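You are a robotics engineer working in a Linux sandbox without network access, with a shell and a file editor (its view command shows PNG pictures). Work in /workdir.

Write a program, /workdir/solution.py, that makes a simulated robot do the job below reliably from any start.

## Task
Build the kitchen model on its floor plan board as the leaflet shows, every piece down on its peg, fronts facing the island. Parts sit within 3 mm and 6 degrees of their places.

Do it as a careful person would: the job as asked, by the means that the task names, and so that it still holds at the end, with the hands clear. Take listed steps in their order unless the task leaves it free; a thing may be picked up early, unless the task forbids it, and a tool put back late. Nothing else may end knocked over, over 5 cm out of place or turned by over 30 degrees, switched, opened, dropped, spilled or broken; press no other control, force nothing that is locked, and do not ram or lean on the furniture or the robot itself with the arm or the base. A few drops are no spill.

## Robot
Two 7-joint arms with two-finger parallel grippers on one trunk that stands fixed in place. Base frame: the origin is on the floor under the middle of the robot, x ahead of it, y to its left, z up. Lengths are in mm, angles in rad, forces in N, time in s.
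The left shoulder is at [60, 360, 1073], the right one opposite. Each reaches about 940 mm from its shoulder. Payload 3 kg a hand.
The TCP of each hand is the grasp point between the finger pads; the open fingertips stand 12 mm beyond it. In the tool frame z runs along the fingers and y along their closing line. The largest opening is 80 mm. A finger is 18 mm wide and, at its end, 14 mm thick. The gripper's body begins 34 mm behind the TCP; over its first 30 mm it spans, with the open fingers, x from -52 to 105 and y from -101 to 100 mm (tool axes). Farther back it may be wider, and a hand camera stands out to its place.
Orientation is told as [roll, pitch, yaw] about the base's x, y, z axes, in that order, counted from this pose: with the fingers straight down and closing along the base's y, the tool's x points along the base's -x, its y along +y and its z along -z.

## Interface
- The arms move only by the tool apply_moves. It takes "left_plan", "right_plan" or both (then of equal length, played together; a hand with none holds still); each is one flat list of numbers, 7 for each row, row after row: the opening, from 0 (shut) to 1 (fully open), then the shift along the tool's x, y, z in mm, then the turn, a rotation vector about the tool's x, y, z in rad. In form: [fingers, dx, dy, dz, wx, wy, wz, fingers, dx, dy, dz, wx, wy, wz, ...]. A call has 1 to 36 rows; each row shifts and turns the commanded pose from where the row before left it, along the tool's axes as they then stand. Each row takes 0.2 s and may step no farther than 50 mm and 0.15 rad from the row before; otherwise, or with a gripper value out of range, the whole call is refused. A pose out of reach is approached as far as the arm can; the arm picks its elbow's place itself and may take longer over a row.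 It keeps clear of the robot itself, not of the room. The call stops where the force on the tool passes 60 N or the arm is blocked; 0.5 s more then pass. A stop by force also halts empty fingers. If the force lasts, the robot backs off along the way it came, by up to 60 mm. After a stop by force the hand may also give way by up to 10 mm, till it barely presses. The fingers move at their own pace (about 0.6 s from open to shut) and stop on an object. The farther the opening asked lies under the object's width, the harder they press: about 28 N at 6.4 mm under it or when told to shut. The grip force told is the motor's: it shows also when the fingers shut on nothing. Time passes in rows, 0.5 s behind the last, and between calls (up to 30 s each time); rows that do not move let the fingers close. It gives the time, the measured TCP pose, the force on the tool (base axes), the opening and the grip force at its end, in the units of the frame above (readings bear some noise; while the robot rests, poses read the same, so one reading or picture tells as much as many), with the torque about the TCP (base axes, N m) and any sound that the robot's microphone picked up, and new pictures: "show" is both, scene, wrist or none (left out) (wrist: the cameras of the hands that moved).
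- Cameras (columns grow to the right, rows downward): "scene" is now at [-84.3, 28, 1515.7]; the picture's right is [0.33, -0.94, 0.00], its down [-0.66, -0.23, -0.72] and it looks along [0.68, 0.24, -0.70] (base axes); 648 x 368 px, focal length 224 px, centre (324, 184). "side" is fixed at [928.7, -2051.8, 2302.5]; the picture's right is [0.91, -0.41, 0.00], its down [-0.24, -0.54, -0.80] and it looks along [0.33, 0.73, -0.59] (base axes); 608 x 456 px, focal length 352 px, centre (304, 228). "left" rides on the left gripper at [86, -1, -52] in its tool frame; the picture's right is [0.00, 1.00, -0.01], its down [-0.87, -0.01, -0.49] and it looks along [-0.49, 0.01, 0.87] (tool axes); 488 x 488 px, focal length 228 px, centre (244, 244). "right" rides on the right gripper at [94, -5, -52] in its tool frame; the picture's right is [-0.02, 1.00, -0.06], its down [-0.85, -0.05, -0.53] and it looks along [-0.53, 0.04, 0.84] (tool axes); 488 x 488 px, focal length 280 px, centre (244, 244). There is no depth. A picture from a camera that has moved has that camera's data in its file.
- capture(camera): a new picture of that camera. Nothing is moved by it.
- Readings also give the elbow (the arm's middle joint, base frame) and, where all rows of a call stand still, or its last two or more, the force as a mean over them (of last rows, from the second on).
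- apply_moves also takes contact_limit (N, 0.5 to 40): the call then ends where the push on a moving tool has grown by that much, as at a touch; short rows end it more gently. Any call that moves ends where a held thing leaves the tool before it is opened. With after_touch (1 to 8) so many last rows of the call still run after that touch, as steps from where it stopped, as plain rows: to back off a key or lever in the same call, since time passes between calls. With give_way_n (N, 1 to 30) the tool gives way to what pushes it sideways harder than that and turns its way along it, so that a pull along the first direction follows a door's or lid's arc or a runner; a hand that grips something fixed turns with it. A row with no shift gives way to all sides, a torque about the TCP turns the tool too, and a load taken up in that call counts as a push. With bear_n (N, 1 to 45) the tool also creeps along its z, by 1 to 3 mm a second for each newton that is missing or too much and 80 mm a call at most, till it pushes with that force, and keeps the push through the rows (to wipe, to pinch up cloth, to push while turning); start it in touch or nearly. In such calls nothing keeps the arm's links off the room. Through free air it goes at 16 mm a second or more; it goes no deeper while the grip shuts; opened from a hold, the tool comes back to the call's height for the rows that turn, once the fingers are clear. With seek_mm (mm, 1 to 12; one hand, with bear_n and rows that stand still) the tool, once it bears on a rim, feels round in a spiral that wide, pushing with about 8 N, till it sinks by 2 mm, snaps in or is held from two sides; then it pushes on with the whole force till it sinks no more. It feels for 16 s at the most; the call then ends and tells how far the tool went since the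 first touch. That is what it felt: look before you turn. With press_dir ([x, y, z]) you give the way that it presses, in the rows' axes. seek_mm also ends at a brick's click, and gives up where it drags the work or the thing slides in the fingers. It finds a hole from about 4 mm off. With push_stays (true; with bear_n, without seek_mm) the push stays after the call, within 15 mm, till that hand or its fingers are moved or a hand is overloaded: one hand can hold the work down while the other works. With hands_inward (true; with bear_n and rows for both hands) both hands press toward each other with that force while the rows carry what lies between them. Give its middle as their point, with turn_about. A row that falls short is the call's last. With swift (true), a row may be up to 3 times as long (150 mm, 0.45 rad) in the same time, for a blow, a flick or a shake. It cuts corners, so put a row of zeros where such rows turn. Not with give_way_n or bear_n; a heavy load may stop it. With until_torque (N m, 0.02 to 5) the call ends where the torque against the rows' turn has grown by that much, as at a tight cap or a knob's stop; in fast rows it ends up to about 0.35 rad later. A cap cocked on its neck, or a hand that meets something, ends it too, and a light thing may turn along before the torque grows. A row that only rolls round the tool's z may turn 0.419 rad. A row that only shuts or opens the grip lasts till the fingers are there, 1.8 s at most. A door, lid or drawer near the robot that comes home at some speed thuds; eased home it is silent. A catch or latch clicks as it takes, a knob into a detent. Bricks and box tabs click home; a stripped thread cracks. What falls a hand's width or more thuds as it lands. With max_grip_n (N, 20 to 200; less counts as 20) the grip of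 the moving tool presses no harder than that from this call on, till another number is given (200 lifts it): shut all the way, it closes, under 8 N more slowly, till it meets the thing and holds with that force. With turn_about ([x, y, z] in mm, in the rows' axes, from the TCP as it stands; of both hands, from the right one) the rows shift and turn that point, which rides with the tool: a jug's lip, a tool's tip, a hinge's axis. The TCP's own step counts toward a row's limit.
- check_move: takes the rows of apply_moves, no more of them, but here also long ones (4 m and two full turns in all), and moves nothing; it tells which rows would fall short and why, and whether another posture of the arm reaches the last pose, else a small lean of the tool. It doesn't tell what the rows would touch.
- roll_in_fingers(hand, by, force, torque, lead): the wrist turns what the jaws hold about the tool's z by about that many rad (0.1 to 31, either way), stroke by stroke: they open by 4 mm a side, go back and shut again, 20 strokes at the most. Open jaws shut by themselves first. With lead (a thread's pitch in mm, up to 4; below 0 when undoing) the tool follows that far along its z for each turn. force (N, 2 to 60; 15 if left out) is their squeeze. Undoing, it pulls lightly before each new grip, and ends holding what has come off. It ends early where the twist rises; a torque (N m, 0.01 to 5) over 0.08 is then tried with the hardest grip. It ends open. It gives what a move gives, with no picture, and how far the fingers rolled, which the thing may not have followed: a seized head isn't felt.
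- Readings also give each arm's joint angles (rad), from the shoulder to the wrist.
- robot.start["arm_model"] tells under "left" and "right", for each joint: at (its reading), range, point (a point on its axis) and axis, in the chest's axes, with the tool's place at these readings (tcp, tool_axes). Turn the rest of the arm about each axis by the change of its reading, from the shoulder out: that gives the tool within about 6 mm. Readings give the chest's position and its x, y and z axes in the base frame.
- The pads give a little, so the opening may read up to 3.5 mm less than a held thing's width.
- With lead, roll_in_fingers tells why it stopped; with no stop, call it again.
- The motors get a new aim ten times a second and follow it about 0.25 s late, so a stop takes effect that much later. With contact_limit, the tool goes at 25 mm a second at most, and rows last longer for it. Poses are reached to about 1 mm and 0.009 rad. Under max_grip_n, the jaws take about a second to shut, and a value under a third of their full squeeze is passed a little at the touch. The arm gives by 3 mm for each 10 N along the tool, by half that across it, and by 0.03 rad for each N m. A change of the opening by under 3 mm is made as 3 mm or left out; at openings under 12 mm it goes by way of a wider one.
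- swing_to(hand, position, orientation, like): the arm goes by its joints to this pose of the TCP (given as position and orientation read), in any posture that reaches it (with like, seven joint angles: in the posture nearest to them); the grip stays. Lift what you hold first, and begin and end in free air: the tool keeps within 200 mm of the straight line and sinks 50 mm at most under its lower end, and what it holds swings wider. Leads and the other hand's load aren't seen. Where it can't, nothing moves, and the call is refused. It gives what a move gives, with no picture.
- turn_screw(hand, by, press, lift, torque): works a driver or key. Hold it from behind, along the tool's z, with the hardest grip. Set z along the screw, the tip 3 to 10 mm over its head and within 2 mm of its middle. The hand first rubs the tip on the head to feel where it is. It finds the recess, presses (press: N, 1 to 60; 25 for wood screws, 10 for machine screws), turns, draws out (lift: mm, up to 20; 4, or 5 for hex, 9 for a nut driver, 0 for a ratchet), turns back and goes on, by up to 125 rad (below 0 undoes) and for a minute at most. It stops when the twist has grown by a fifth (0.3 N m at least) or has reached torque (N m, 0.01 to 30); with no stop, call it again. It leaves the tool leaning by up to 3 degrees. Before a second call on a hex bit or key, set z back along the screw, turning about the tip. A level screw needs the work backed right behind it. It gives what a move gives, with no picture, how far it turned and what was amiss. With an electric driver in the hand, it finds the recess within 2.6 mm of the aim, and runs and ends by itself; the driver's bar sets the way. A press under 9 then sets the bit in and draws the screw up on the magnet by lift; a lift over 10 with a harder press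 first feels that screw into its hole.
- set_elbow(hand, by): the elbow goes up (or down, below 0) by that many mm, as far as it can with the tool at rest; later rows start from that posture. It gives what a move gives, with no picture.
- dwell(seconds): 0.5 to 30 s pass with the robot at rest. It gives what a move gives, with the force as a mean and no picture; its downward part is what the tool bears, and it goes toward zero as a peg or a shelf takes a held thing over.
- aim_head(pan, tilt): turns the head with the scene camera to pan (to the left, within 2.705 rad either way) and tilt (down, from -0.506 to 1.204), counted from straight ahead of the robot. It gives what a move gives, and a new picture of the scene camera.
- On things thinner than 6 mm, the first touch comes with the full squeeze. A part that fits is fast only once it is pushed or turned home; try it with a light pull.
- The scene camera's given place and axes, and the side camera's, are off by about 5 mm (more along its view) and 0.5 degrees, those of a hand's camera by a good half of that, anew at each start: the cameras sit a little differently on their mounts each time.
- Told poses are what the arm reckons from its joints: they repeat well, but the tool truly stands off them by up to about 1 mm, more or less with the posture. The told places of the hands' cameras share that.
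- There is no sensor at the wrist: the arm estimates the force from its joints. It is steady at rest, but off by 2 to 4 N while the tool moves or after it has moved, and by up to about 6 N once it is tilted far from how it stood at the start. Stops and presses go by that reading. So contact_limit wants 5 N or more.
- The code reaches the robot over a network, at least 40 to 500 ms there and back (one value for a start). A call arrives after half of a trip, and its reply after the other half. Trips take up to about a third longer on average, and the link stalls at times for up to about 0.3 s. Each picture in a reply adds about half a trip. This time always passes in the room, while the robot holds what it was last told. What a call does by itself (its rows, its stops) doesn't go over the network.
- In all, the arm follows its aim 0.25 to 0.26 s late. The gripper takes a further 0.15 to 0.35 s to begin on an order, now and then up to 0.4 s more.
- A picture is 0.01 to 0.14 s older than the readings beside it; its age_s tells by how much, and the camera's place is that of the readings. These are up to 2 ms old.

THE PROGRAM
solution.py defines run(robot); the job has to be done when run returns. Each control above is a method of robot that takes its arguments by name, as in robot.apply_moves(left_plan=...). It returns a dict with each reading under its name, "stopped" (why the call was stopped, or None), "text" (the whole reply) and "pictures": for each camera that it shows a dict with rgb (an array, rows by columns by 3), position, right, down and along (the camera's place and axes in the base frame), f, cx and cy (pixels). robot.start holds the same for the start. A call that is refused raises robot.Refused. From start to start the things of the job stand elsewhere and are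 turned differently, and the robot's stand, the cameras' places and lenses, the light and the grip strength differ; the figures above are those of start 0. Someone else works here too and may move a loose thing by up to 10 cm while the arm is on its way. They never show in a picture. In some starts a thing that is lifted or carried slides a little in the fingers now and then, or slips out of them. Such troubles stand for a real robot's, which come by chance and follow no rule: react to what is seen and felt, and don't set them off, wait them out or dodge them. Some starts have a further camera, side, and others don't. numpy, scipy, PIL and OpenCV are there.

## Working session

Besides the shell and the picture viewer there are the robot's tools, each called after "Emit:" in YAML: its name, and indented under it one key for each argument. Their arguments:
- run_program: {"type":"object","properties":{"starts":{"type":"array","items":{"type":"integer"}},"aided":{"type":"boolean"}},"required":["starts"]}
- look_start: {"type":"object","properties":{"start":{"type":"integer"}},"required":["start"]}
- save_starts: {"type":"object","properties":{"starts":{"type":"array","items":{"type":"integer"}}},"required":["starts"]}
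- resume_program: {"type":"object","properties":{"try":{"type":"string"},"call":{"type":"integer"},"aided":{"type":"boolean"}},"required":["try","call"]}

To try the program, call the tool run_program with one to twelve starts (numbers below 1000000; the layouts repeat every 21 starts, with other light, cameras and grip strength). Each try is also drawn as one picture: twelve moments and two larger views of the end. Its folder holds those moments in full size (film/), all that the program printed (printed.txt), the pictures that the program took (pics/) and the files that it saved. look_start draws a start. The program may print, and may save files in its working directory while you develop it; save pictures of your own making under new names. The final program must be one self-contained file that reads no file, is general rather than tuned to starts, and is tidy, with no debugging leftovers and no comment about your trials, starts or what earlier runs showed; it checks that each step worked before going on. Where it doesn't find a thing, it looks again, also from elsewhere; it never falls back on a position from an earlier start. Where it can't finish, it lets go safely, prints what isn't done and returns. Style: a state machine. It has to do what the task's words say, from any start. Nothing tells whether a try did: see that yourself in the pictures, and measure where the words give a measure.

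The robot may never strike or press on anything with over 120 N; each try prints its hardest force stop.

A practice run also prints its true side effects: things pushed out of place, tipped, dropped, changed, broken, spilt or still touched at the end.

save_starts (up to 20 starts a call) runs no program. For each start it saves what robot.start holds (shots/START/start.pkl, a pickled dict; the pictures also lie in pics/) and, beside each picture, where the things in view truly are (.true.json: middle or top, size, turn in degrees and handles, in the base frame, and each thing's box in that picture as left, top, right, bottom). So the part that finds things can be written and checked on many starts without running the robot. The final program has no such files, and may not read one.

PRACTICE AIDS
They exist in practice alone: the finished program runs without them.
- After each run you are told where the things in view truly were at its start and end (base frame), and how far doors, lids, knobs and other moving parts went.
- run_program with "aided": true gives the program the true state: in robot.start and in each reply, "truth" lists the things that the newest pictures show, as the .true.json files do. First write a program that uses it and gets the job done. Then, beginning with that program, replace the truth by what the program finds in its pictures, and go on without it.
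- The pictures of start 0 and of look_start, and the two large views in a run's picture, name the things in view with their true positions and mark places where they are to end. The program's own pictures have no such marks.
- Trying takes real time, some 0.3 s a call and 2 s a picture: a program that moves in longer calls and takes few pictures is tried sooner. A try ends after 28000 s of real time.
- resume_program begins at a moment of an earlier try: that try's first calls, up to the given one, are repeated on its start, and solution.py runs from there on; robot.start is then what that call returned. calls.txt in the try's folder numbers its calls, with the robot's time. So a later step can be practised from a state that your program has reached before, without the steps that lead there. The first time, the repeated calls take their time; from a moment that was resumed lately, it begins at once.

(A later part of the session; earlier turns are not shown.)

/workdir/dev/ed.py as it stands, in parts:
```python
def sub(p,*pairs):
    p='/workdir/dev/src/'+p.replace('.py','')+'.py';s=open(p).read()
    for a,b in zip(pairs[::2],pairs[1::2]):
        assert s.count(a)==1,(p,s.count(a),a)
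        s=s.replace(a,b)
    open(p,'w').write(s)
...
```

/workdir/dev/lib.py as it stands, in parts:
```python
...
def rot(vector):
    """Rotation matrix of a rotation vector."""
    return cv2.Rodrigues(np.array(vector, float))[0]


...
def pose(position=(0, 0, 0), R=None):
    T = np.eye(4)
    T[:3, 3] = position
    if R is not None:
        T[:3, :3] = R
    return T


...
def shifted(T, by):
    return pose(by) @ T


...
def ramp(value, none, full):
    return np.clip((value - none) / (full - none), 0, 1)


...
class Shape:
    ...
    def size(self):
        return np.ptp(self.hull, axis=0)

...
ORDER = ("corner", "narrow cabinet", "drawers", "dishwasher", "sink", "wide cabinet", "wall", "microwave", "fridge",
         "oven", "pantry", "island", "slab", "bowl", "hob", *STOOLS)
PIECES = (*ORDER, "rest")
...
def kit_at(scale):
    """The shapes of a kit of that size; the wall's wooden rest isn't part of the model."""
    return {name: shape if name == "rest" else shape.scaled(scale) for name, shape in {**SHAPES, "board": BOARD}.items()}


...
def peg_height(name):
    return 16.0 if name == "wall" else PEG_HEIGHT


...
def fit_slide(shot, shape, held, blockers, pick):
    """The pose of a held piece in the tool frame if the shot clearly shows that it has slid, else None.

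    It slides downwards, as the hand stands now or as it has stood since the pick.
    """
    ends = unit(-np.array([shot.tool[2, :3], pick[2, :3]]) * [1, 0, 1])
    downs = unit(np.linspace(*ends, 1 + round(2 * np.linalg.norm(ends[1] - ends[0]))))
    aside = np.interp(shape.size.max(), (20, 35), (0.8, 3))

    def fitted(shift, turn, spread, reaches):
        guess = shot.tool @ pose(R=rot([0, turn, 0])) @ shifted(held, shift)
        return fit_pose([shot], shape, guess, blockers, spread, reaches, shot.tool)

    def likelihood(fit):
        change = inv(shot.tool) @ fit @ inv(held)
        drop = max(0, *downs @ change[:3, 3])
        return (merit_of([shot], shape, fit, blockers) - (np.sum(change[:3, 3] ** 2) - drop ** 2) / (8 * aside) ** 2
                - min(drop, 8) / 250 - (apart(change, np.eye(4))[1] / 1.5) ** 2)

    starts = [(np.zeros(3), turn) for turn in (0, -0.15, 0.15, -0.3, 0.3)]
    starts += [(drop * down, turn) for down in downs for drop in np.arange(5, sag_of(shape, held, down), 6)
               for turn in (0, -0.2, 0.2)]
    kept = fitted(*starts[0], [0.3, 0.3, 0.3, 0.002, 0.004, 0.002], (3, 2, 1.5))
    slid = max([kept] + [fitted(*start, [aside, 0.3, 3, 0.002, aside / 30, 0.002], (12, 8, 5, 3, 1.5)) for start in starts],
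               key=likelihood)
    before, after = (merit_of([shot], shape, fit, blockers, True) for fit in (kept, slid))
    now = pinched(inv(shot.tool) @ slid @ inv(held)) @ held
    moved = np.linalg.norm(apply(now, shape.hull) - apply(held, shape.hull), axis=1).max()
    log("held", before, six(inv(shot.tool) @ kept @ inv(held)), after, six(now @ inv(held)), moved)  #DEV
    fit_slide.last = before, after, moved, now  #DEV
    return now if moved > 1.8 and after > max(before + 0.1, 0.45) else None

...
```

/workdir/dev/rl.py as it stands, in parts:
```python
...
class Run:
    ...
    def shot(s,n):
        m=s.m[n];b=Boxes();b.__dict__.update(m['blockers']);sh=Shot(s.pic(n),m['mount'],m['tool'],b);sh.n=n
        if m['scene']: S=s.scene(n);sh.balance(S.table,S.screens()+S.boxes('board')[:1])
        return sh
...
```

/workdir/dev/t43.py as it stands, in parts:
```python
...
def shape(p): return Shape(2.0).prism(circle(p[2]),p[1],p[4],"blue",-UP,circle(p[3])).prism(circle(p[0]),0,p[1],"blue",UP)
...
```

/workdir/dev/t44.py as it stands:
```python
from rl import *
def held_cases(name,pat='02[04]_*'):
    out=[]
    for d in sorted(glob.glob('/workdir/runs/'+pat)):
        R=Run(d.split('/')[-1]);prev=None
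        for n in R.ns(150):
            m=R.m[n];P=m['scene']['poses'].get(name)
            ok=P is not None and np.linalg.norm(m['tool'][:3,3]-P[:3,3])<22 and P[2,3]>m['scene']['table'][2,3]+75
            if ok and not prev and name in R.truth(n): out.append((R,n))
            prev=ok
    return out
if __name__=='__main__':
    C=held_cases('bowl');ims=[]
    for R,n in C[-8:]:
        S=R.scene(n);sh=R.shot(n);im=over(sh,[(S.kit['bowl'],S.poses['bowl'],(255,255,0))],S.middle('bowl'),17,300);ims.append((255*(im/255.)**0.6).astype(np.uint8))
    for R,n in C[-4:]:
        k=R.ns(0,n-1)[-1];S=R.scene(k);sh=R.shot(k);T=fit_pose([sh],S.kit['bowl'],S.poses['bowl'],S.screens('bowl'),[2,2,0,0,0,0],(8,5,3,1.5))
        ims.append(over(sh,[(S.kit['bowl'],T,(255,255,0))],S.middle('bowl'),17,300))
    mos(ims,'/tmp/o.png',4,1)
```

```bash
cd /workdir/dev && cat src/65_plan.py
```

```text
# ---------------------------------------------------------------- planning

STOP_COST, BLOCKER_COST = 4.0, 6.0      # of setting a piece down on the way, and of moving another one aside


class State(enum.Enum):
    OVERVIEW = enum.auto()      # find the table and the board
    CALIBRATE = enum.auto()     # measure the board and the hands' cameras
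    SEARCH = enum.auto()        # look for what is missing or in doubt
    CHOOSE = enum.auto()        # plan the next move
    REACH = enum.auto()         # go above the piece and see that all is in place
    SLIDE = enum.auto()         # draw a wall that lies on its face to where it can be taken
    SHOVE = enum.auto()         # push that wall against the room's wall
    SCOOP = enum.auto()         # take it up by one side
    GRASP = enum.auto()         # take the piece and lift it
    CARRY = enum.auto()         # bring it above its seat or a free place
    SEAT = enum.auto()          # lower it on its peg
    SET_DOWN = enum.auto()      # lower it on a free place
    RELEASE = enum.auto()       # let go and see how it stands
    RECOVER = enum.auto()       # free the hand after a trouble
    INSPECT = enum.auto()       # look the whole model over
    FINISH = enum.auto()        # take the hands away and report


@dataclasses.dataclass
class Move:
    """One pick and place or, without a grip, a push."""

    action: State               # what the hand does once it has reached the piece
    name: str
    arm: Arm
    stroke: list                # tool poses and openings, from where the fingers go down to where they shut
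    width: float = 0.0
    grip: np.ndarray = None     # the tool pose in the piece's frame
    target: np.ndarray = None   # where the piece is set down, if not on its seat
    turn: np.ndarray = None     # how it is turned on its seat, if it fits in several ways
    settles: bool = False       # whether it may tip or roll when it is let go

    entry = property(lambda self: self.stroke[0][0])
    opening = property(lambda self: self.stroke[0][1])
    tools = property(lambda self: [tool for tool, _ in self.stroke])
    tool = property(lambda self: self.stroke[-1][0])


class Planner:
    """Finds the next move for a piece. Its lists of grips hold the left arm's, then the right arm's."""

    def __init__(self, scene, arms):
        self.scene, self.arms = scene, arms
        self.grips = {name: Grips(name, scene.kit[name], scene.scale) for name in PIECES}
        self.setbacks = []      # hands and tool poses that didn't work out, each with a cost

    def rate(self, name, places, obstacles, among=True):
        among = np.split(np.broadcast_to(among, 2 * len(self.grips[name].poses)), 2)
        rated = [self.grips[name].rate(arm, places, obstacles, self.scene.floor, pick)
                 for arm, pick in zip(self.arms, among)]
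        return (np.hstack([costs + self.reluctance(arm, tools) for arm, (costs, tools) in zip(self.arms, rated)]),
                np.hstack([tools for _, tools in rated]))

    def reluctance(self, arm, tools):
        """What earlier setbacks add to the cost of the tool poses; too many rule them out."""
        total = sum((cost * ramp(np.linalg.norm((tools - tool) * [90, 90, 90, 1], axis=(-2, -1)), 40, 10)
                     for hand, tool, cost in self.setbacks if hand == arm.hand), np.zeros(tools.shape[:-2]))
        return np.where(total > 16, np.inf, total)

    def fixtures(self, name):
        """What will be in the way for certain when it is the piece's turn."""
        scene = self.scene
        return scene.things(name, *scene.loose()) + Boxes.union(
            scene.boxes(other, scene.seat(other)) for other in earlier(name) if other not in scene.seated)

    def picks(self, name, obstacles, tilting):
        """The cost of each grip where the piece is now, its tool pose and, if tilted, the fingers' share of the tilt."""
        T, grips = self.scene.poses[name], self.grips[name]
        costs, tools = (rows[0] for rows in self.rate(name, [T], obstacles))
        shares = np.zeros(len(costs))
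        for tilt in (-0.2, 0.2, -0.35, 0.35, -0.52, 0.52) if tilting else ():
            rated = [grips.rate_tilted(arm, T, tilt, obstacles, self.scene.floor) for arm in self.arms]
            tilted, ends, firsts = map(np.concatenate, zip(*rated))
            tilted += np.concatenate([self.reluctance(arm, part[1]) for arm, part in zip(self.arms, rated)])
            better = tilted < costs
            costs[better], tools[better], shares[better] = tilted[better], ends[better], firsts[better]
        return costs, tools, shares

    def hindrance(self, name, points):
        """How much the piece, left at each point, would be in the way of those that come before it."""
        scene, total = self.scene, np.zeros(len(points))
        for other in earlier(name):
            if other in scene.loose():
                for T in (scene.poses[other], scene.seat(other)):
                    higher = scene.floor + scene.kit[name].size[2] > scene.boxes(other, T).top() + 20
                    total += ramp(np.linalg.norm(points[:, :2] - T[:2, 3], axis=1), 165 if higher else 80, 60)
        return 2 * total

    def spots(self, name, count, staying):
        """Free points of the table or the board to set a piece down on, and a cost for each."""
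        scene, shape = self.scene, self.scene.kit[name]
        radius = np.linalg.norm(shape.size[:2]) / 2
        half = np.array(TABLE_SIZE) / 2 - radius - 20
        points = apply(scene.table, level_grid(-half, half, 15, 0)).reshape(-1, 3)
        points[:, 2] = scene.floor_at(points)
        rim = np.abs((np.abs(apply(inv(scene.board), points)[:, :2]) - scene.kit["board"].size[:2] / 2).max(1))
        things = scene.screens(name) + scene.boxes("board")[1:] + ROOM.at(scene.table)
        room = np.minimum(things.distances(points + 4 * UP), rim + 4) - radius
        heads = things.distances(points + (shape.size[2] + 36) * UP)
        tools = np.array([pose(point + shape.size[2] * UP, FINGERS_DOWN) for point in points])
        reach = sum(ramp(arm.span(tools), SPAN[1] + 60, SPAN[1] - 10) for arm in self.arms)
        detour = sum(np.linalg.norm(points - T[:3, 3], axis=1) for T in (scene.poses[name], scene.seat(name)))
        edge = ramp((np.abs(apply(inv(scene.table), points)[:, :2]) - half).max(1), -60, 0)
        costs = ramp(room, 35, 8) + edge + detour / 500 + staying * self.hindrance(name, points)
        order = np.where((room > 8) & (reach > 0), costs + 2 * ramp(heads, 120, 40) - reach, np.inf)
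        for _ in range(count):
            i = order.argmin()
            if np.isfinite(order[i]):
                yield points[i], costs[i]
            order[np.linalg.norm(points - points[i], axis=1) < 65] = np.inf

    def places(self, name, turns, count, avoid=None):
        """For each free point and each way to rest there: the piece's poses, turned all round, and their cost."""
        scene, shape = self.scene, self.scene.kit[name]
        others = scene.screens(name) + scene.boxes("board")[1:] + (avoid or Boxes()).grown(8)
        for (point, cost), R in itertools.product(self.spots(name, count, avoid is not None), turns):
            alike = turns_alike(name) if abs(R[2, 2]) > 0.99 else 1
            turned = [shape.resting(rot_z(yaw) @ R, point) for yaw in np.arange(0, 6.2 / alike, np.pi / 6)]
            nearby = others + scene.boxes("board")[:int(point[2] < scene.floor + 1)]
            turned = [T for T in turned if shape.boxes.at(T).gap(nearby, 10) > 8]
            if turned:
                yield turned, cost + STOP_COST

    def stops(self, name, count, among, avoid):
        """Places to stand a piece at, the cost of each, and the cost of each grip there."""
        places, costs, rows = [], [], [np.zeros((0, 2 * len(self.grips[name].poses)))]
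        for turned, cost in self.places(name, [np.eye(3)], count, avoid):
            places, costs = places + turned, costs + [cost] * len(turned)
            rows.append(self.rate(name, turned, self.scene.things(name), among)[0])
        return places, np.array(costs), np.concatenate(rows)

    def route(self, name, picks, seats, avoid):
        """The first move of the cheapest way to the seat or, with boxes to avoid, to a place clear of them."""
        costs, tools, shares = picks
        to_go, targets = np.where(avoid is None, seats, np.inf), [None] * len(seats)
        handy = cheapest(costs) | cheapest(seats)
        for count, among in ((14, handy), (5, True)):
            if (costs + to_go).min() < (7 if among is handy else np.inf):
                break
            places, extras, table = self.stops(name, count, among, avoid)
            if not places:
                continue
            later = np.minimum((table + seats).min(1), table.min(1) + 2 * STOP_COST + 2)
            values = extras + np.where(avoid is None, np.inf, later)
            for _ in range(3):
                values = np.minimum(values, (table + to_go).min(1) + extras)
                options = table + values[:, None]
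                for i in np.flatnonzero(options.min(0) < to_go):
                    to_go[i], targets[i] = options[:, i].min(), places[options[:, i].argmin()]
        i = (costs + to_go).argmin()
        log("route", name, costs[i], to_go[i])  #DEV
        return self.move(name, i, tools[i], shares[i], targets[i]) if np.isfinite(costs[i] + to_go[i]) else None

    def move(self, name, i, tool, share, target):
        """The move with the grip of that number."""
        scene, grips = self.scene, self.grips[name]
        side, number = divmod(i, len(grips.poses))
        arm, width = self.arms[side], grips.widths[number]
        grip = min(grips.alike @ grips.poses[number], key=lambda grip: apart(scene.poses[name] @ grip, tool)[1])
        place = scene.seat(name) if target is None else target
        end = self.rate(name, [place], scene.things(name), np.arange(2 * len(grips.poses)) == i)[1][0, i] @ inv(grip)
        tilt = apart(scene.poses[name] @ grip, tool)[1]
        stroke = (grips.tilting(scene.poses[name], grip, tool, width, share) if tilt > 0.1
                  else [(tool, self.opening(name, arm, tool, width))])
        log("move", name, arm.hand, "tool", tool[:3, 3], tool[:3, 2], width, stroke[0][1], "grip", grip[:3, 3], "to", end[:3, 3], target is None, tilt)  #DEV
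        return Move(State.GRASP, name, arm, stroke, width, grip, None if target is None else end, inv(place) @ end)

    def opening(self, name, arm, tool, width):
        """How far the fingers have room to open round a piece."""
        gaps = np.minimum(FULL_GAP, width + FINGER_PLAY + np.arange(11))
        rooms = np.array([arm.body(gap)[:4].at(tool).gap(self.scene.things(name)) for gap in gaps])
        return gaps[np.minimum.accumulate(rooms > np.minimum(rooms[0] - 0.3, (gaps - width) / 2))].max()

    def has_room(self, move, tool):
        hand = move.arm.body(move.width + FINGER_PLAY - 2).at(tool) + move.arm.wrist_boxes(tool[None])
        things = self.scene.things(move.name)
        return (hand.gap(things) > -0.5 and move.arm.reaches(tool, -3)
                and self.grips[move.name].pad_room(tool[None], move.width, things)[0] > -0.5)

    def approach(self, name, T, load):
        """The level shift that keeps a load best off its neighbours at a place, and the rise that takes it above them."""
        others = self.scene.screens(name)
        shifts = [np.zeros(3), *lifted(circle(6, sides=8), 0) @ self.scene.board[:3, :3].T]
        aside = max(shifts, key=lambda shift: load.at(pose(shift + 14 * UP)).gap(others, 7))
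        near = self.scene.boxes(name, T).gaps(others, 25).min(0) < 22
        return aside, others[near].top() + 12 - self.scene.boxes(name, T).bottom() if near.any() else 0

    def way_in(self, move):
        """The journey of the empty hand to above the piece."""
        body = move.arm.body(move.opening)
        above = move.arm.within_reach(shifted(move.entry, max(self.scene.rise_to_clear(body.at(move.entry)), 40) * UP))
        return Journey(above, body, self.scene.things() + self.scene.top(), (*move.arm.sweep(above, move.entry), *move.tools),
                       self.scene.headroom())

    def goal(self, move, held):
        """The tool pose that has the held piece at its target."""
        return (self.scene.seat(move.name) @ move.turn if move.target is None else move.target) @ inv(held)

    def load(self, move, held):
        """The hand with the held piece, in the tool frame."""
        return move.arm.body(move.width) + self.scene.boxes(move.name, held)

    def sag(self, move, held, tool):
        """How far the held piece could slide down in the fingers at that tool pose."""
        return sag_of(self.scene.kit[move.name], held, -tool[2, :3])

    def lift(self, move, held, tool):
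        return move.arm.within_reach(shifted(tool, (self.sag(move, held, tool) + 14) * UP))

    def way_over(self, move, held, high):
        """The journey of the held piece to just above its peg, or so high that it clears all even if it slides."""
        scene, goal, load = self.scene, self.goal(move, held), self.load(move, held)
        aside, rise = self.approach(move.name, goal @ held, load.at(goal))
        height = peg_height(move.name) * scene.scale + 6
        if high:
            sag = self.sag(move, held, goal)
            height = max(rise, height) + max(sag, 12)
            load += scene.boxes(move.name, shifted(held, -sag * goal[2, :3])).grown(-3)
        hover = move.arm.within_reach(shifted(goal, aside + height * UP))
        return Journey(hover, load, scene.things(move.name) + scene.top(), (goal,))

    def feasible(self, move):
        """Rehearses a move; what the arm can't do is noted as a setback."""
        arm, joints = move.arm, move.arm.joints
        journeys = [(arm.aim, self.way_in(move))]
        if move.action is State.GRASP:
            held = inv(move.grip)
            journeys.append((self.lift(move, held, move.tool), self.way_over(move, held, True)))
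        for start, journey in journeys:
            joints = arm.rehearse(joints, start, journey)
            if joints is None:
                log("infeasible", six(journey.beyond[-1]))  #DEV
                self.setbacks += [(arm.hand, journey.beyond[-1], 30.0), (arm.hand, move.tool, 2.0)]
                return False
        return True

    def refuge(self, move, held):
        """A place close by to set the held piece down at."""
        scene, name, options = self.scene, move.name, []
        now = move.arm.tool @ held
        for T, cost in self.places(name, standing_turns(name), 6):
            tools = (np.array(T)[:, None] @ self.grips[name].alike @ inv(held)).reshape(-1, 4, 4)
            for rise in (0, 5):
                costs = hand_costs(move.arm, shifted(tools, rise * UP), move.width + FINGER_PLAY, scene.things(name), scene.floor)
                costs += cost + rise + 3 * (not upright(T[0])) + self.reluctance(move.arm, tools)
                options.append((costs.min(), tools[costs.argmin()] @ held))
        cost, place = min(options, key=lambda option: option[0], default=(np.inf, now))
        if not np.isfinite(cost):
            raise Trouble(f"there is no place to set the {name} down")
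        return place

    def rough_picks(self, name):
        """Moves that take a piece, even close to the room's wall or askew so that the fingers turn it; with their costs."""
        scene, grips = self.scene, self.grips[name]
        things = scene.things(name)[1:] + ROOM[:1].at(scene.table).grown(-18)
        for skew, rise, arm in itertools.product((0, -0.25, 0.25, -0.5, 0.5, -0.7, 0.7), (0, 3, 5), self.arms):
            T = nudged(scene.poses[name], np.array([0, 0, 0, 0, 0, skew]), scene.middle(name))
            (costs,), (tools,) = grips.rate(arm, [shifted(T, rise * UP)], things, scene.floor, ~grips.by_corners | (not skew))
            for i in np.flatnonzero(np.isfinite(costs)):
                gap = min(FULL_GAP, grips.widths[i] + FINGER_PLAY + 45 * abs(skew))
                move = Move(State.GRASP, name, arm, [(tools[i], gap)], grips.widths[i], inv(T) @ tools[i])
                if not skew or arm.body(gap).at(tools[i]).gap(things + scene.boxes(name), 3) > 1:
                    yield costs[i] + 25 * abs(skew) + rise / 2 + self.reluctance(arm, tools[i]), move

    def salvage(self, name):
        """The move that brings a piece into the open, and lets it settle there from as near upright as the hand can."""
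        scene, shape, options = self.scene, self.scene.kit[name], []
        play = min(0.35, 0.5 * shape.size[:2].min() / shape.size[2])
        for (cost, move), lean in itertools.product(self.rough_picks(name), np.radians(np.arange(-75, 76, 5))):
            T = shape.resting(rot([0, lean, 0]) @ FINGERS_DOWN @ move.grip[:3, :3].T, 0 * UP)
            tilt = np.arccos(np.clip(T[2, 2], -1, 1))
            if min(tilt, abs(tilt - np.pi / 2)) < play and move.arm.body(move.width)[4:].at(T @ move.grip).bottom() > 1:
                options += [(cost + 15 * tilt, move, T)] * bool(np.isfinite(cost))
        points, things = [point for point, _ in self.spots(name, 5, False)], scene.things(name)
        for _, move, T in sorted(options, key=lambda option: option[0])[:300]:
            rise = max(0, 1 - move.arm.body(move.width).at(T @ move.grip).bottom())
            places = np.array([pose(point + rise * UP, rot_z(yaw)) @ T for point in points for yaw in np.arange(12) * np.pi / 6])
            costs = (hand_costs(move.arm, places @ move.grip, move.width + FINGER_PLAY, things, scene.floor)
                     + self.reluctance(move.arm, places @ move.grip))
            costs[shape.boxes.at_each(places).gaps(things, 9).reshape(len(places), -1).min(1) < 8] = np.inf
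            if rise < 6 and np.isfinite(costs).any():
                log("move", name, move.arm.hand, "tool", move.tool[:3, 3], move.tool[:3, 2], move.width, move.opening, "salvage", _, six(places[costs.argmin()]), np.degrees(np.arccos(min(1, T[2, 2]))))  #DEV
                return dataclasses.replace(move, target=places[costs.argmin()], settles=True)
        return None

    def hand_room(self, arm, stroke):
        return Boxes.union(arm.body(gap).at(tool) + arm.wrist_boxes(tool[None]) for tool, gap in stroke)

    def scoop(self, T, finger):
        """The move that scoops the wall up where it lies against the room's wall, and the wall's poses on the way."""
        scene = self.scene
        stroke, poses = scooping(T, scene.scale, scene.floor, scene.table[:3, 1], finger)
        return Move(State.SCOOP, "wall", self.arms[0], stroke, 16 * scene.scale, inv(poses[-1]) @ stroke[-1][0]), poses

    def shoves(self, T, margin=0):
        """The moves that push the wall from that pose to be scooped up, each with its cost and the room that it needs."""
        scene, shape, arm, options = self.scene, self.scene.kit["wall"], self.arms[0], []
        way, distance = scene.table[:3, 1], scene.to_backstop(shape.boxes.at(T))
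        obstacles = (scene.screens(*scene.loose()) + scene.boxes("board") + ROOM[1:].at(scene.table)).grown(margin)
        for finger in (-1, 1) if abs(T[:3, 0] @ way) > np.cos(0.16) and distance < 125 else ():
            scoop, poses = self.scoop(scene.berth(apply(T, shape.middle) + distance * way, T[:3, 2]), finger)
            lead = np.min(apply(T, shape.hull) @ way) - np.min(apply(poses[0], shape.hull) @ way) - 3
            stroke = [(shifted(scoop.entry, ahead * way + SHOVE_HEIGHT * UP), FULL_GAP) for ahead in np.linspace(lead, 20, 5)]
            cost = max(hand_costs(arm, tool[None], gap, obstacles, scene.floor - 3)[0] for tool, gap in stroke + scoop.stroke)
            move, room = Move(State.SHOVE, "wall", arm, stroke), shape.boxes.at_each(np.array([T, *poses]))
            move.note = "scoop", finger, round(distance), round(arm.span(scoop.tool))  #DEV
            if room.gap(obstacles) > 1:
                options.append((cost + distance / 60 + self.reluctance(arm, move.tool) + self.reluctance(arm, scoop.tool),
                                move, room + self.hand_room(arm, stroke + scoop.stroke)))
        return [option for option in options if np.isfinite(option[0])]

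    def berths(self, margin):
        """Level poses of the wall from which it can be shoved and scooped up, with the cost and the room of that."""
        scene = self.scene
        for x, distance, head in itertools.product(range(-210, 241, 30), (45, 70, 100), (-1, 1)):
            point = apply(scene.table, (x, BACKSTOP - distance - scene.kit["wall"].size[0] / 2, 0))
            level, resting = (scene.berth(point, head * scene.table[:3, 0], slope) for slope in (0, SLOPE))
            for cost, _, room in sorted(self.shoves(resting, margin), key=lambda option: option[0])[:1]:
                yield level, cost, room

    def slide_ways(self, start, goal):
        """The best ways for the wall from start to goal, each with its cost. Its cupboards would drag its rest along."""
        scene, shape = self.scene, self.scene.kit["wall"]
        ways, middle = [], pose(shape.middle)
        for aside in lifted(np.vstack([(0, 0), circle(50, sides=12), circle(100, sides=12)]), 0):
            corners = np.array([start, shifted(start, aside), goal]) @ middle
            ways.append([between(a, b, share) for a, b, count in zip(corners, corners[1:], (4, 9))
                         for share in np.linspace(0, 1, count)])
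        steps = np.linalg.norm(np.gradient(np.array(ways)[..., :3, 3], axis=1), axis=2)
        ways = np.array(ways) @ inv(middle)
        swept = shape.boxes.at_each(ways.reshape(-1, 4, 4))
        rest, others = (swept.gaps(boxes, 8).min(1, initial=8).reshape(*steps.shape, -1) for boxes in (
            scene.pieces(*ORDER), scene.things("rest", *scene.loose())))
        costs = np.sum(steps * (1 + (8 - rest) @ [0.5, 1.5]), 1) / 200
        costs[others.min((1, 2)) < min(others[0, 0].min() - 1, 4)] = np.inf
        return [(ways[i], costs[i]) for i in np.argsort(costs)[:3] if np.isfinite(costs[i])]

    def slides(self, T, obstacles):
        """The moves that slide the wall to where it can be scooped up, each with its cost and the room that it needs."""
        scene, shape, arm, options = self.scene, self.scene.kit["wall"], self.arms[0], []
        under = scene.middle("wall") * [1, 1, 0] + scene.floor * UP
        start = shape.resting(lying(T[:3, 2]), under)
        holds = np.array(list(sliding_holds(scene.scale)))
        holds = holds[np.argsort(hand_costs(arm, start @ holds, SLIDE_GAP, obstacles, scene.floor))[:36]]
        tips = np.array([apply(start @ hold, [(0, y, 12) for y in (-38, 38)]) for hold in holds])
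        on_rest = ramp(scene.pieces(*ORDER).distances(tips.reshape(-1, 3)), 60, 15).reshape(-1, 2).max(1)
        for goal, later, room in list(self.berths(12)) or self.berths(0):
            for way, cost in self.slide_ways(start, goal):
                tools = way @ holds[:, None]
                usable = arm.reaches(tools).all(1) & (np.abs(np.diff(arm.lean_and_heading(tools)[1])).max(1) < 1)
                if usable.any():
                    tools = tools[usable]
                    costs = hand_costs(arm, tools.reshape(-1, 4, 4), SLIDE_GAP, obstacles, scene.floor).reshape(len(tools), -1)
                    costs = costs.max(1) + 3 * on_rest[usable] + self.reluctance(arm, tools[:, -1])
                    move = Move(State.SLIDE, "wall", arm, [(tool, SLIDE_GAP) for tool in tools[costs.argmin()]])
                    move.note = "slide", round(later, 1), round(cost, 1), costs.min().round(1); move.way = way  #DEV
                    options.append((later + cost + costs.min(), move,
                                    room + shape.boxes.at_each(way) + self.hand_room(arm, move.stroke)))
        return [option for option in options if np.isfinite(option[0])]

    def raise_wall(self, waiting):
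        """The next move towards getting the wall off its face."""
        T, fixed = self.scene.poses["wall"], self.scene.things(*self.scene.loose())
        options = [(cost, move, self.touching(room, "wall"), room)
                   for cost, move, room in self.shoves(T) or self.slides(T, fixed)]
        for _, move, names, room in sorted(options, key=lambda option: option[0] + len(option[2]))[:6]:
            log("tipping", _, move.note, names)  #DEV
            move = self.clearing([(names, room)], waiting) if names else move
            if move:
                return move
        return None

    def put_back(self):
        """The move that returns the wall's rest to its place, if it has been dragged along."""
        now, place = self.scene.poses.get("rest"), self.scene.rest_place
        if now is None or place is None:
            return None
        place = min(place, place @ FLIP, key=lambda T: apart(now, T)[1])
        distance, angle = apart(now, place)
        log("rest off", distance, angle)  #DEV
        (picks, tools), (ends, _) = (self.rate("rest", [T], self.scene.things("rest")) for T in (now, place))
        if (distance < 30 and angle < 0.3) or not np.isfinite(picks + ends).any():
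            return None
        i = (picks + ends).argmin()
        return self.move("rest", i, tools[0, i], 0, place)

    def blockers(self, name, costs, tools):
        """For the grips that the fewest loose pieces stand in the way of: those pieces and the room the hand needs."""
        scene, grips, options = self.scene, self.grips[name], {}
        for i in np.argsort(costs)[:min(150, np.isfinite(costs).sum())]:
            side, grip = divmod(i, len(grips.poses))
            arm = self.arms[side]
            hand = arm.body(grips.widths[grip] + FINGER_PLAY).at(tools[i]) + arm.wrist_boxes(tools[i:i + 1])
            names = self.touching(hand, name)
            options.setdefault(names, (costs[i] + BLOCKER_COST * (len(names) + ("wall" in names)), names, hand))
        return [option[1:] for option in sorted(options.values(), key=lambda option: option[0])[:4]]

    def touching(self, boxes, name):
        return tuple(other for other in self.scene.loose() if other != name and self.scene.boxes(other).gap(boxes, 6) < 4)

    def clearing(self, options, waiting):
        """A move that takes a piece out of the room that a hand needs."""
        for names, room in options if len(waiting) < 4 else ():
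            for name in names if not set(names) & set(waiting) else ():
                move = self.plan(name, room, waiting)
                if move:
                    return move
        return None

    def plan(self, name, avoid=None, waiting=()):
        """The next move towards seating a piece or, with boxes to avoid, towards leaving it clear of them."""
        scene, waiting = self.scene, (*waiting, name)
        things, fixed = scene.things(name), scene.things(name, *scene.loose())
        seats = self.rate(name, [scene.seat(name)], things if avoid is None else self.fixtures(name))[0][0]
        seats += 3 * STOP_COST * np.tile(self.grips[name].by_corners, 2)
        if avoid is None:
            room = scene.boxes(name, scene.seat(name))
            if self.touching(room, name):
                return self.clearing([(self.touching(room, name), room)], waiting)
            if not np.isfinite(seats).any():
                costs, tools = self.rate(name, [scene.seat(name)], fixed)
                return self.clearing(self.blockers(name, costs[0], tools[0]), waiting)
        if name == "wall" and face_down(scene.poses[name]):
            return self.raise_wall(waiting)
        for tilting in (False, True):
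            picks = self.picks(name, things, tilting)
            move = np.isfinite(picks[0]).any() and self.route(name, picks, seats, avoid)
            move = move or self.clearing(self.blockers(name, *self.picks(name, fixed, tilting)[:2]), waiting)
            if move:
                return move
        return self.salvage(name) if avoid is None else None

    def proposal(self, via_table):
        """Frees what the next piece would shut in, then goes on with that piece, if wanted by way of a free place."""
        scene, name = self.scene, self.scene.next_piece()
        fixed = scene.things(*scene.loose())
        built = fixed + scene.boxes(name, scene.seat(name))
        for other in scene.loose():
            if other != name and np.linalg.norm(scene.middle(other) - scene.seat(name)[:3, 3]) < 350:
                before, after = (self.picks(other, things, False)[0].min() for things in (fixed, built))
                move = after > max(before + 1, 5) and self.plan(other, scene.boxes(other).grown(30))
                if move:
                    return move
        via_table &= upright(scene.poses[name])
        return via_table and self.plan(name, scene.boxes(name).grown(30)) or self.plan(name)

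    def next_move(self, via_table=False):
        for _ in range(24):
            move = self.proposal(via_table)
            if not move or self.feasible(move):
                return move
        return None


def cheapest(costs, count=16):
    """Marks each arm's cheapest grips."""
    return np.concatenate([part <= np.sort(part)[count] for part in np.split(costs, 2)]) & np.isfinite(costs)
```

```bash
cd /workdir/dev && cat t45.py && cat ed.py && sed -n 1,60p t42.py && cat rl.py
```

```text
from t44 import *
import lib
lib.LOG[0]=open('/dev/null','w')
for R,n in held_cases('bowl'):
    S=R.scene(n);sh=R.shot(n);held=inv(sh.tool)@S.poses['bowl'];t=R.truth(n)['bowl']
    print(R.d[-10:],n,(inv(sh.tool)[:3,:3]@(t['centre']-S.middle('bowl')))[[0,2]].round(1),t['tilt'],end=' | ')
    for dz in (0,3,6):
        h=shifted(held,[0,0,-dz]);r=fit_slide(sh,S.kit['bowl'],h,S.screens('bowl'),sh.tool)
        print(np.round(fit_slide.last[:2],2),None if r is None else six(r@inv(held))[[0,2,4]].round(1),end=' ')
    print()
def sub(p,*pairs):
    p='/workdir/dev/src/'+p.replace('.py','')+'.py';s=open(p).read()
    for a,b in zip(pairs[::2],pairs[1::2]):
        assert s.count(a)==1,(p,s.count(a),a)
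        s=s.replace(a,b)
    open(p,'w').write(s)
def cut(p,a,b,new):
    """replace from marker a up to (not incl.) marker b (None = end)"""
    p='/workdir/dev/src/'+p.replace('.py','')+'.py';s=open(p).read();assert s.count(a)==1,(p,s.count(a),a)
    i=s.index(a);j=len(s) if b is None else s.index(b,i+1)
    open(p,'w').write(s[:i]+new+s[j:])
from rl import *
import time
CASES=[("022_start52",497,["island"]),0,("022_start52",455,["island"])];X=[('022_start58',580,['island']),('022_start58',620,['island']),('022_start58',468,['island']),('022_start57',595,['island']),('022_start57',892,['island']),('022_start57',968,['island']),('022_start52',455,['island']),('022_start52',497,['island']),
('020_start43',189,['narrow cabinet']),('020_start47',586,['fridge']),('020_start49',269,['corner','narrow cabinet']),('020_start48',227,['drawers']),('022_start53',490,['pantry'])]
for run,n,names in CASES[int(sys.argv[1])::2]:
    R=Run(run);ns=R.ns(n)[:6];S=R.scene(ns[-1]);shots=[R.shot(k) for k in ns]
    for k in names: S.forget(k)
    tr={}
    for k in R.ns(n)[:14][::-1]: tr.update(R.truth(k))
    se=Search(shots,S,True)
    for k in names:
        print(run,n,k,tr[k]['centre'],tr[k]['tilt'],tr[k]['yaw']);t=time.time()
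        se.plausible2=se.plausible;se.plausible=lambda *a:True
        for m,T in sorted(se.fits(k,len(names)+1),key=lambda f:-f[0])[:3]:
            print('    ',round(m,2),(apply(T,S.kit[k].middle)-tr[k]['centre']).round(1),round(np.degrees(np.arccos(np.clip(T[2,2],-1,1)))),round(np.degrees(yaw_of(T))),np.round(hollow_likeness(shots,S.kit[k],T,S.screens()),2),se.plausible2(k,m,T))
        se.plausible=se.plausible2
"""load a run's shots"""
from lib import *
import pickle,glob
from PIL import Image
from mos import mos
class Run:
    def __init__(s,name):
        s.d=sorted(glob.glob('/workdir/runs/'+name))[-1];f=open(s.d+'/shots.pkl','rb');s.start=pickle.load(f);s.m={}
        try:
            while 1: m=pickle.load(f);s.m[m['n']]=m
        except (EOFError,pickle.UnpicklingError): pass
        fs=sorted((f for f in glob.glob(s.d+'/pics/*.png') if not f.split('/')[-1].startswith('000_')),key=lambda f:int(f.split('/')[-1].split('_')[0]));s.f=dict(zip(s.m,fs[2:]))
    def scene(s,n):
        m=s.m[n]['scene'];S=Scene(m['table'],m['poses']['board'],m['scale']);S.table=m['table'];S.leaflet=m['leaflet'];S.poses=dict(m['poses']);S.seated=list(m['seated']);return S
    def pic(s,n):
        m=s.m[n];T=m['told']
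        return dict(rgb=np.array(Image.open(s.f[n]).convert('RGB')),position=T[:3,3],right=T[:3,0],down=T[:3,1],along=T[:3,2],f=m['f'],cx=m['centre'][0]+.5,cy=m['centre'][1]+.5)
    def shot(s,n):
        m=s.m[n];b=Boxes();b.__dict__.update(m['blockers']);sh=Shot(s.pic(n),m['mount'],m['tool'],b);sh.n=n
        if m['scene']: S=s.scene(n);sh.balance(S.table,S.screens()+S.boxes('board')[:1])
        return sh
    def ns(s,a=0,b=1e9): return [n for n in s.m if a<=n<=b]
    def shots(s,a,b): return [s.shot(n) for n in s.ns(a,b)]
    def truth(s,n): return {TRUE_NAMES.get(t['name'],t['name']):t for t in s.m[n]['truth']}
    def capture(s,camera):
        n=[n for n in s.m if s.m[n]['cam']==camera][0];p=s.pic(n)
        R=Rotation.from_euler("xyz",s.start[camera+"_orientation"]).as_matrix()@FINGERS_DOWN
        T=pose(s.start[camera+'_position'],R)@inv(s.m[n]['tool']);p['position']=apply(T,p['position'])
        for k in('right','down','along'):p[k]=T[:3,:3]@p[k]
        return dict(pictures={camera:p})
    def arms(s): return [Arm(s,h) for h in HANDS]
def over(shot,items,c=None,half=None,size=360,S=None):
    """items: (shape,T,colour); crop round c"""
    if c is None: p=shot.centre;r=244
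    else: p=shot.project(np.array(c,float));r=half*shot.f/apply(inv(shot.camera),c)[2]
    k=size/2/r;M=np.array([[k,0,size/2-k*p[0]],[0,k,size/2-k*p[1]]])
    im=cv2.warpAffine(shot.rgb,M,(size,size),flags=cv2.INTER_CUBIC)
    for shape,T,col,*bl in items:
        for q in outline_in(shot,shape,T,bl[0] if bl else Boxes())[2]: cv2.circle(im,tuple(np.int32(np.round((q-p)*k+size/2)).tolist()),1,col,-1)
    im=im[::-1,::-1].copy();cv2.putText(im,str(getattr(shot,'n','')),(3,14),0,.5,(255,255,0));return im
def show(R,ns,name=None,half=60,size=360,cols=4,draw=True,c=None):
    ims=[]
    for n in ns:
        S=R.scene(n);sh=R.shot(n)
        it=[(S.kit[k],T,(0,255,0) if k==name else (0,160,255),S.screens(k)) for k,T in S.poses.items() if draw and (k==name or draw==2)]
        ims.append(over(sh,it,c if c is not None else S.middle(name) if name in S.poses else None,half,size))
    mos(ims,'/tmp/o.png',cols,1)
def recal(R):
    """replace the mounts by the present calibration"""
    import lib
    shots=[R.shot(n) for n in R.ns()[4:16]];S=R.scene(R.ns()[5]);M={h:np.zeros(6) for h in HANDS}
    for s in shots: s.mount=M[R.m[s.n]['cam']]
    B,sc=fit_board(shots,S.board,S.scale,(8,6,4));B,sc=fit_board(shots,B,sc,CALIBRATION_REACHES,list(M.values()))
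    for m in R.m.values(): m['mount']=M[m['cam']]
    return B,sc
```

```bash
cd /workdir/dev && cat s2.sh seg.sh ev.sh build.sh; ls ../runs | tail -12; df -h /workdir | tail -1; free -m
```

```text
#!/bin/sh
# s2.sh RUN t0 t1 [width] : summary without the uneventful moves
python3 sm.py $1 $2 $3 400 | sed 's/ E#[0-9]*\[boar[^]]*\]//g; s/ unsure \[\]//g; s/ missing \[\]//g; s/the force on the tool changed by as much as was asked/TOUCH/g; s/the held thing left the tool/LEFT/g; s/was stopped //g' | grep -v '^[0-9]* #[0-9]* [a-z ]* [LR] ([-0-9.,:]*)$' | cut -c1-${4:-200}
#!/bin/sh
# seg.sh run t0 t1 : log between times
awk -v a=$2 -v b=$3 '/^==/{split($3,x,"=");t=x[2]+0} t>=a&&t<=b' /workdir/runs/$1/log.txt | grep -v -e '^swing' -e '^\[\] ' | sed 's/  */ /g; s/stopped in row.*changed by as much.*/TOUCH/; s/\[ /[/g; s/ \]/]/g' | cut -c1-${4:-170}
#!/bin/sh
# key events of a run: ev.sh RUN [maxlines]
grep "TROUBLE\|CRASH\|^move\|closed\|^slid\|TRUE moved\|^tried\|^doubt\|^released\|^found" ../runs/$1/log.txt | sed 's/(stopped in row.*hand): /(/; s/; the commanded.*//; s/\.0\b//g; s/  */ /g' | cut -c1-${3:-165} | head -${2:-40}
#!/bin/sh
cd /workdir/dev; cat src/*.py > lib.py
grep -v '#DEV$' lib.py > final.py
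case "$1" in dev) cp lib.py ../solution.py;; final) cp final.py ../solution.py;; esac
python3 -c "import lib" && (python3 -m pyflakes final.py 2>/dev/null || true)
022_start57
022_start58
023_start51
024_start72
024_start73
024_start74
024_start75
024_start76
024_start77
024_start78
024_start79
024_start80
/dev/vda        252G  8.6G   73G  11% /
               total        used        free      shared  buff/cache   available
Mem:            3984         331        3704          13         146        3653
Swap:              0           0           0
```

```bash
cd /workdir/dev && timeout 550 python3 t45.py 2>&1 | cut -c1-220
```

```text
20_start42 631 [-2.4 -0. ] 0 | [0.51 0.59] None [0.04 0.56] [ 0.3 -0.3  6.8] [0.12 0.47] [ 1.1 -0.6  0.2] 
20_start42 637 [-2.2 -0.2] 0 | [0.48 0.6 ] [ 0.5 -1.   6.9] [0.04 0.59] [ 0.3 -0.9  6.8] [0.13 0.58] [ 0.1 -0.8  6.7] 
20_start44 576 [0.1 0.1] 0 | [0.47 0.56] None [0.03 0.54] [ 0.5 -0.3  6.8] [0.01 0.6 ] [ 1.2  0.1 -8.4] 
20_start45 572 [0.8 0.1] 0 | [0.5  0.71] None [0.14 0.71] [-0.5  1.4 -0.3] [0.2  0.71] [-0.4  1.3 -0.1] 
20_start46 694 [-0.1 -0.5] 0 | [0.68 0.73] None [0.19 0.69] [ 0.4 -0.7 10.9] [0.07 0.73] [ 0.8 -0.3 -0.3] 
20_start47 1541 [ 0.1 -0.6] 0 | [0.53 0.64] [-0.6  1.5 -7.1] [0.04 0.64] [0.5 0.  1. ] [0.38 0.56] [ 1.4 -0.7 -0.4] 
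24_start72 1179 [-1.1  0.2] 0 | [0.62 0.71] None [0.12 0.71] [ 1.  -0.8 -0.3] [0.24 0.71] [ 1.  -0.8 -0.2] 
24_start73 590 [-0.9  0.2] 0 | [0.2  0.47] [-0.4 -0.9  8.7] [0.05 0.47] [-0.6 -0.7  8.7] [0.11 0.44] None 
24_start74 744 [-0.2  0. ] 0 | [0.63 0.63] None [0.11 0.7 ] [ 1.   0.4 -8.1] [0.21 0.68] [-1.1  1.2  0.5] 
24_start74 972 [-0.4  0. ] 2 | [0.73 0.73] None [0.   0.75] [ 0.4 -0.5 -0.2] [0.17 0.75] [ 0.4 -0.4 -0.2] 
24_start75 636 [-0.7  0.3] 0 | [0.53 0.73] [-1.   1.7 -0.3] [0.16 0.68] [ 1.3  0.6 -8.4] [0.27 0.73] [-0.9  1.7 -0.2] 
24_start76 772 [-1.   0.5] 1 | [0.68 0.69] None [0.08 0.69] [ 0.2 -0.4 -0.1] [0.19 0.69] [ 0.1 -0.4 -0.2] 
24_start77 1222 [-0.7 -0.3] 0 | [0.76 0.76] None [0.03 0.72] [-0.4  0.   8.4] [0.14 0.63] [ 0.  -0.5 10.6] 
24_start77 1228 [-0.7 -0.4] 0 | [0.76 0.76] None [0.03 0.72] [-0.5 -0.2  8.5] [0.15 0.76] [ 0.3 -0.3  0.1] 
24_start77 1234 [-0.6 -0.3] 0 | [0.75 0.75] None [0.02 0.72] [-0.5 -0.4  8.4] [0.18 0.76] [ 0.3 -0.5  0. ] 
24_start78 810 [-2.2 -0.5] 1 | [0.7 0.7] None [0.06 0.69] [ 0.2 -0.4 -0.1] [0.26 0.58] [-0.1 -1.  10.8] 
24_start79 568 [ 0.  -0.4] 0 | [0.67 0.72] None [0.24 0.72] [ 0.8 -0.6 -0.3] [0.08 0.72] [ 0.8 -0.6 -0.4] 
24_start80 563 [-0.2  0.4] 0 | [0.44 0.66] None [0.18 0.65] [-0.1  1.4  0. ] [0.24 0.65] [-0.1  1.4  0.2] 
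```

```bash
cd /workdir/dev && python3 - <<'E'
from ed import *
sub('35_hunt',"""    aside = np.interp(shape.size.max(), (20, 35), (0.8, 3))
""","""    bulk = ramp(shape.size.max(), 20, 35)       # a very small piece shows only how far it has dropped
    aside = 0.8 + 2.2 * bulk
""","guess = shot.tool @ pose(R=rot([0, turn, 0])) @ shifted(held, shift)","guess = shot.tool @ pose(R=rot([0, bulk * turn, 0])) @ shifted(held, shift)",
"[aside, 0.3, 3, 0.002, aside / 30, 0.002]","[aside, 0.3, 3, 0.002, bulk / 10, 0.002]")
E
sh build.sh; python3 -c "
from lib import *
k=kit_at(1.09)
for n in PIECES: print(n,k[n].size.round(1),k[n].key[1], peg_height(n) if n in ORDER else '')"; timeout 550 python3 t45.py 2>&1 | cut -c1-220
```

```text
corner [34.9 32.7 50.1] dark 6.5
narrow cabinet [41.4 32.7 50.1] dark 6.5
drawers [28.3 32.7 50.1] dark 6.5
dishwasher [31.6 32.7 50.1] dark 6.5
sink [48.  32.7 50.1] dark 6.5
wide cabinet [58.9 32.7 50.1] dark 6.5
wall [106.8  32.7 117.7] dark 16.0
microwave [ 32.7  32.7 117.7] dark 6.5
fridge [ 56.7  32.7 117.7] dark 6.5
oven [ 38.2  32.7 117.7] dark 6.5
pantry [ 27.3  32.7 117.7] dark 6.5
island [82.8 48.  46.9] dark 6.5
slab [89.6 62.2 16.4] stone 6.5
bowl [19.2 19.2 16.2] blue 6.5
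hob [53.8 25.6  9.8] stone 6.5
left stool [21.8 21.8 40.8] red 6.5
right stool [21.8 21.8 40.8] red 6.5
rest [104.  52.  27.] wood 
20_start42 631 [-2.4 -0. ] 0 | [0.51 0.59] None [0.04 0.55] [-0.5  1.   0. ] [0.12 0.48] [ 1.1 -0.6  0. ] 
20_start42 637 [-2.2 -0.2] 0 | [0.48 0.55] None [0.04 0.49] [-0.4  0.1  0. ] [0.13 0.49] [ 0.7 -1.   0. ] 
20_start44 576 [0.1 0.1] 0 | [0.47 0.51] None [0.03 0.5 ] [-0.5  1.   0. ] [0.01 0.42] None 
20_start45 572 [0.8 0.1] 0 | [0.5  0.71] None [0.14 0.71] [-0.5  1.4  0. ] [0.2  0.72] [-0.5  1.3  0. ] 
20_start46 694 [-0.1 -0.5] 0 | [0.68 0.73] None [0.19 0.59] [0.1 1.  0. ] [0.07 0.73] [ 0.8 -0.4  0. ] 
20_start47 1541 [ 0.1 -0.6] 0 | [0.53 0.53] None [0.04 0.58] [0.1 0.4 0. ] [0.38 0.6 ] [ 1.5 -0.9  0. ] 
24_start72 1179 [-1.1  0.2] 0 | [0.62 0.71] None [0.12 0.71] [ 1.  -0.9  0. ] [0.24 0.71] [ 1.  -0.9  0. ] 
24_start73 590 [-0.9  0.2] 0 | [0.2  0.33] None [0.05 0.44] None [0.11 0.44] None 
24_start74 744 [-0.2  0. ] 0 | [0.63 0.63] None [0.11 0.66] [-1.1  1.2  0. ] [0.21 0.67] [-1.1  1.3  0. ] 
24_start74 972 [-0.4  0. ] 2 | [0.73 0.73] None [0.   0.75] [ 0.5 -0.5  0. ] [0.17 0.75] [ 0.4 -0.5  0. ] 
24_start75 636 [-0.7  0.3] 0 | [0.53 0.72] [-1.   1.7  0. ] [0.16 0.66] [ 1.  -0.4  0. ] [0.27 0.73] [-0.9  1.6  0. ] 
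24_start76 772 [-1.   0.5] 1 | [0.68 0.69] None [0.08 0.69] [ 0.2 -0.5  0. ] [0.19 0.69] [ 0.1 -0.4  0. ] 
24_start77 1222 [-0.7 -0.3] 0 | [0.76 0.76] None [0.03 0.57] [-0.2  1.1  0. ] [0.14 0.56] [-0.1  1.   0. ] 
24_start77 1228 [-0.7 -0.4] 0 | [0.76 0.76] None [0.03 0.71] [-1.4  1.2  0. ] [0.15 0.76] [ 0.3 -0.3  0. ] 
24_start77 1234 [-0.6 -0.3] 0 | [0.75 0.75] None [0.02 0.69] [-1.3  1.   0. ] [0.18 0.76] [ 0.3 -0.5  0. ] 
24_start78 810 [-2.2 -0.5] 1 | [0.7 0.7] None [0.06 0.55] [-0.8  1.   0. ] [0.26 0.55] [-0.8  1.   0. ] 
24_start79 568 [ 0.  -0.4] 0 | [0.67 0.72] None [0.24 0.72] [ 0.8 -0.7  0. ] [0.08 0.72] [ 0.8 -0.7  0. ] 
24_start80 563 [-0.2  0.4] 0 | [0.44 0.67] None [0.18 0.65] [-0.1  1.5  0. ] [0.24 0.67] [-0.3  1.5  0. ] 
```

```bash
cd /workdir/dev && sh s2.sh 024_start76 1100 3300 230 | head -50
```

```text
##### 024_start76
1145 #758 bowl L ~#772 H [-3.9 3.3 -6.1] E#772[bowl -0.3 -3.7 -2.8 y0 t6/1] E#775[bowl -1.0 -3.8 -3.9 y-0 t0/6] (-1.0,0.0:0.6) E#783[bowl -9.6 -20.9 44.1 y-0 t0/77]
1177 #783 hob R !!#789 GRASP ( 5 (right hand): TOUCH; 
1198 SEARCH L6 found [hob]
1214 #812 hob L E#828[hob -0.8 -2.5 0.1 y1 t3/0] ~#838 H [-0.9 0.5 -3.5] (-0.2,0.4:-0.1)
1318 #873 right stool L E#887[righ -215.1 139.4 -11.8 y0 t0/0] (0.1,0.2:0.2)
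1361 INSPECT L7 E#925[draw -1.7 0.6 -0.3 y-0 t0/0] E#925[micr -1.4 -0.0 0.2 y-4 t0/0] E#925[frid -3.3 1.4 0.2 y-1 t0/0]
1395 SEARCH L6 found [] missing [bowl] L24 found [bowl] unsure [bowl] L3 found [bowl] E#1039[bowl -0.9 -0.5 -2.3 y-0 t158/77] !!#1039 CHOOSE no hand can get the bowl to its peg
1554 SEARCH L6 found [bowl] E#1069[bowl -1.6 -3.2 1.9 y0 t80/77] !!#1069 CHOOSE no hand can get the bowl to its peg
1602 SEARCH L6 found [] missing [bowl] L24 found [bowl] unsure [bowl] L3 found [bowl] unsure [bowl] L3 found [bowl] E#1196[bowl -0.7 0.7 -1.8 y-0 t140/77] !!#1196 CHOOSE no hand can get the bowl to its peg
1782 SEARCH L7 found [] !!#1217 CHOOSE no hand can get the bowl to its peg
1813 SEARCH L7 found [bowl] E#1246[bowl 1.2 -4.6 -0.6 y0 t125/77] !!#1246 CHOOSE no hand can get the bowl to its peg
1855 SEARCH L6 found [bowl] E#1272[bowl -0.1 -4.1 -5.5 y0 t161/77] !!#1272 CHOOSE no hand can get the bowl to its peg
1898 SEARCH L6 found [] !!#1290 CHOOSE no hand can get the drawers to its peg
1922 SEARCH L6 found [narrow cabinet] unsure [narrow cabinet] L3 found [] missing [narrow cabinet] L24 found [] missing [narrow cabinet] L24 found [narrow cabinet] unsure [narrow cabinet] E#1483[narr 6.5 14.6 -4.6 y180 t41/0] !!#1
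2181 SEARCH L7 found [] !!#1508 CHOOSE no hand can get the narrow cabinet to its peg
2233 SEARCH L7 found [] !!#1532 CHOOSE no hand can get the narrow cabinet to its peg
2269 SEARCH L7 found [] !!#1553 CHOOSE no hand can get the narrow cabinet to its peg
2291 SEARCH L7 found [] !!#1574 CHOOSE no hand can get the narrow cabinet to its peg
2317 SEARCH L7 found [] !!#1595 CHOOSE no hand can get the narrow cabinet to its peg
2339 SEARCH L7 found [] !!#1616 CHOOSE no hand can get the narrow cabinet to its peg
2360 SEARCH L7 found [] !!#1640 CHOOSE no hand can get the narrow cabinet to its peg
2396 SEARCH L7 found [] !!#1669 CHOOSE no hand can get the narrow cabinet to its peg
2439 SEARCH L7 found [] !!#1694 CHOOSE no hand can get the narrow cabinet to its peg
2476 FINISH
```

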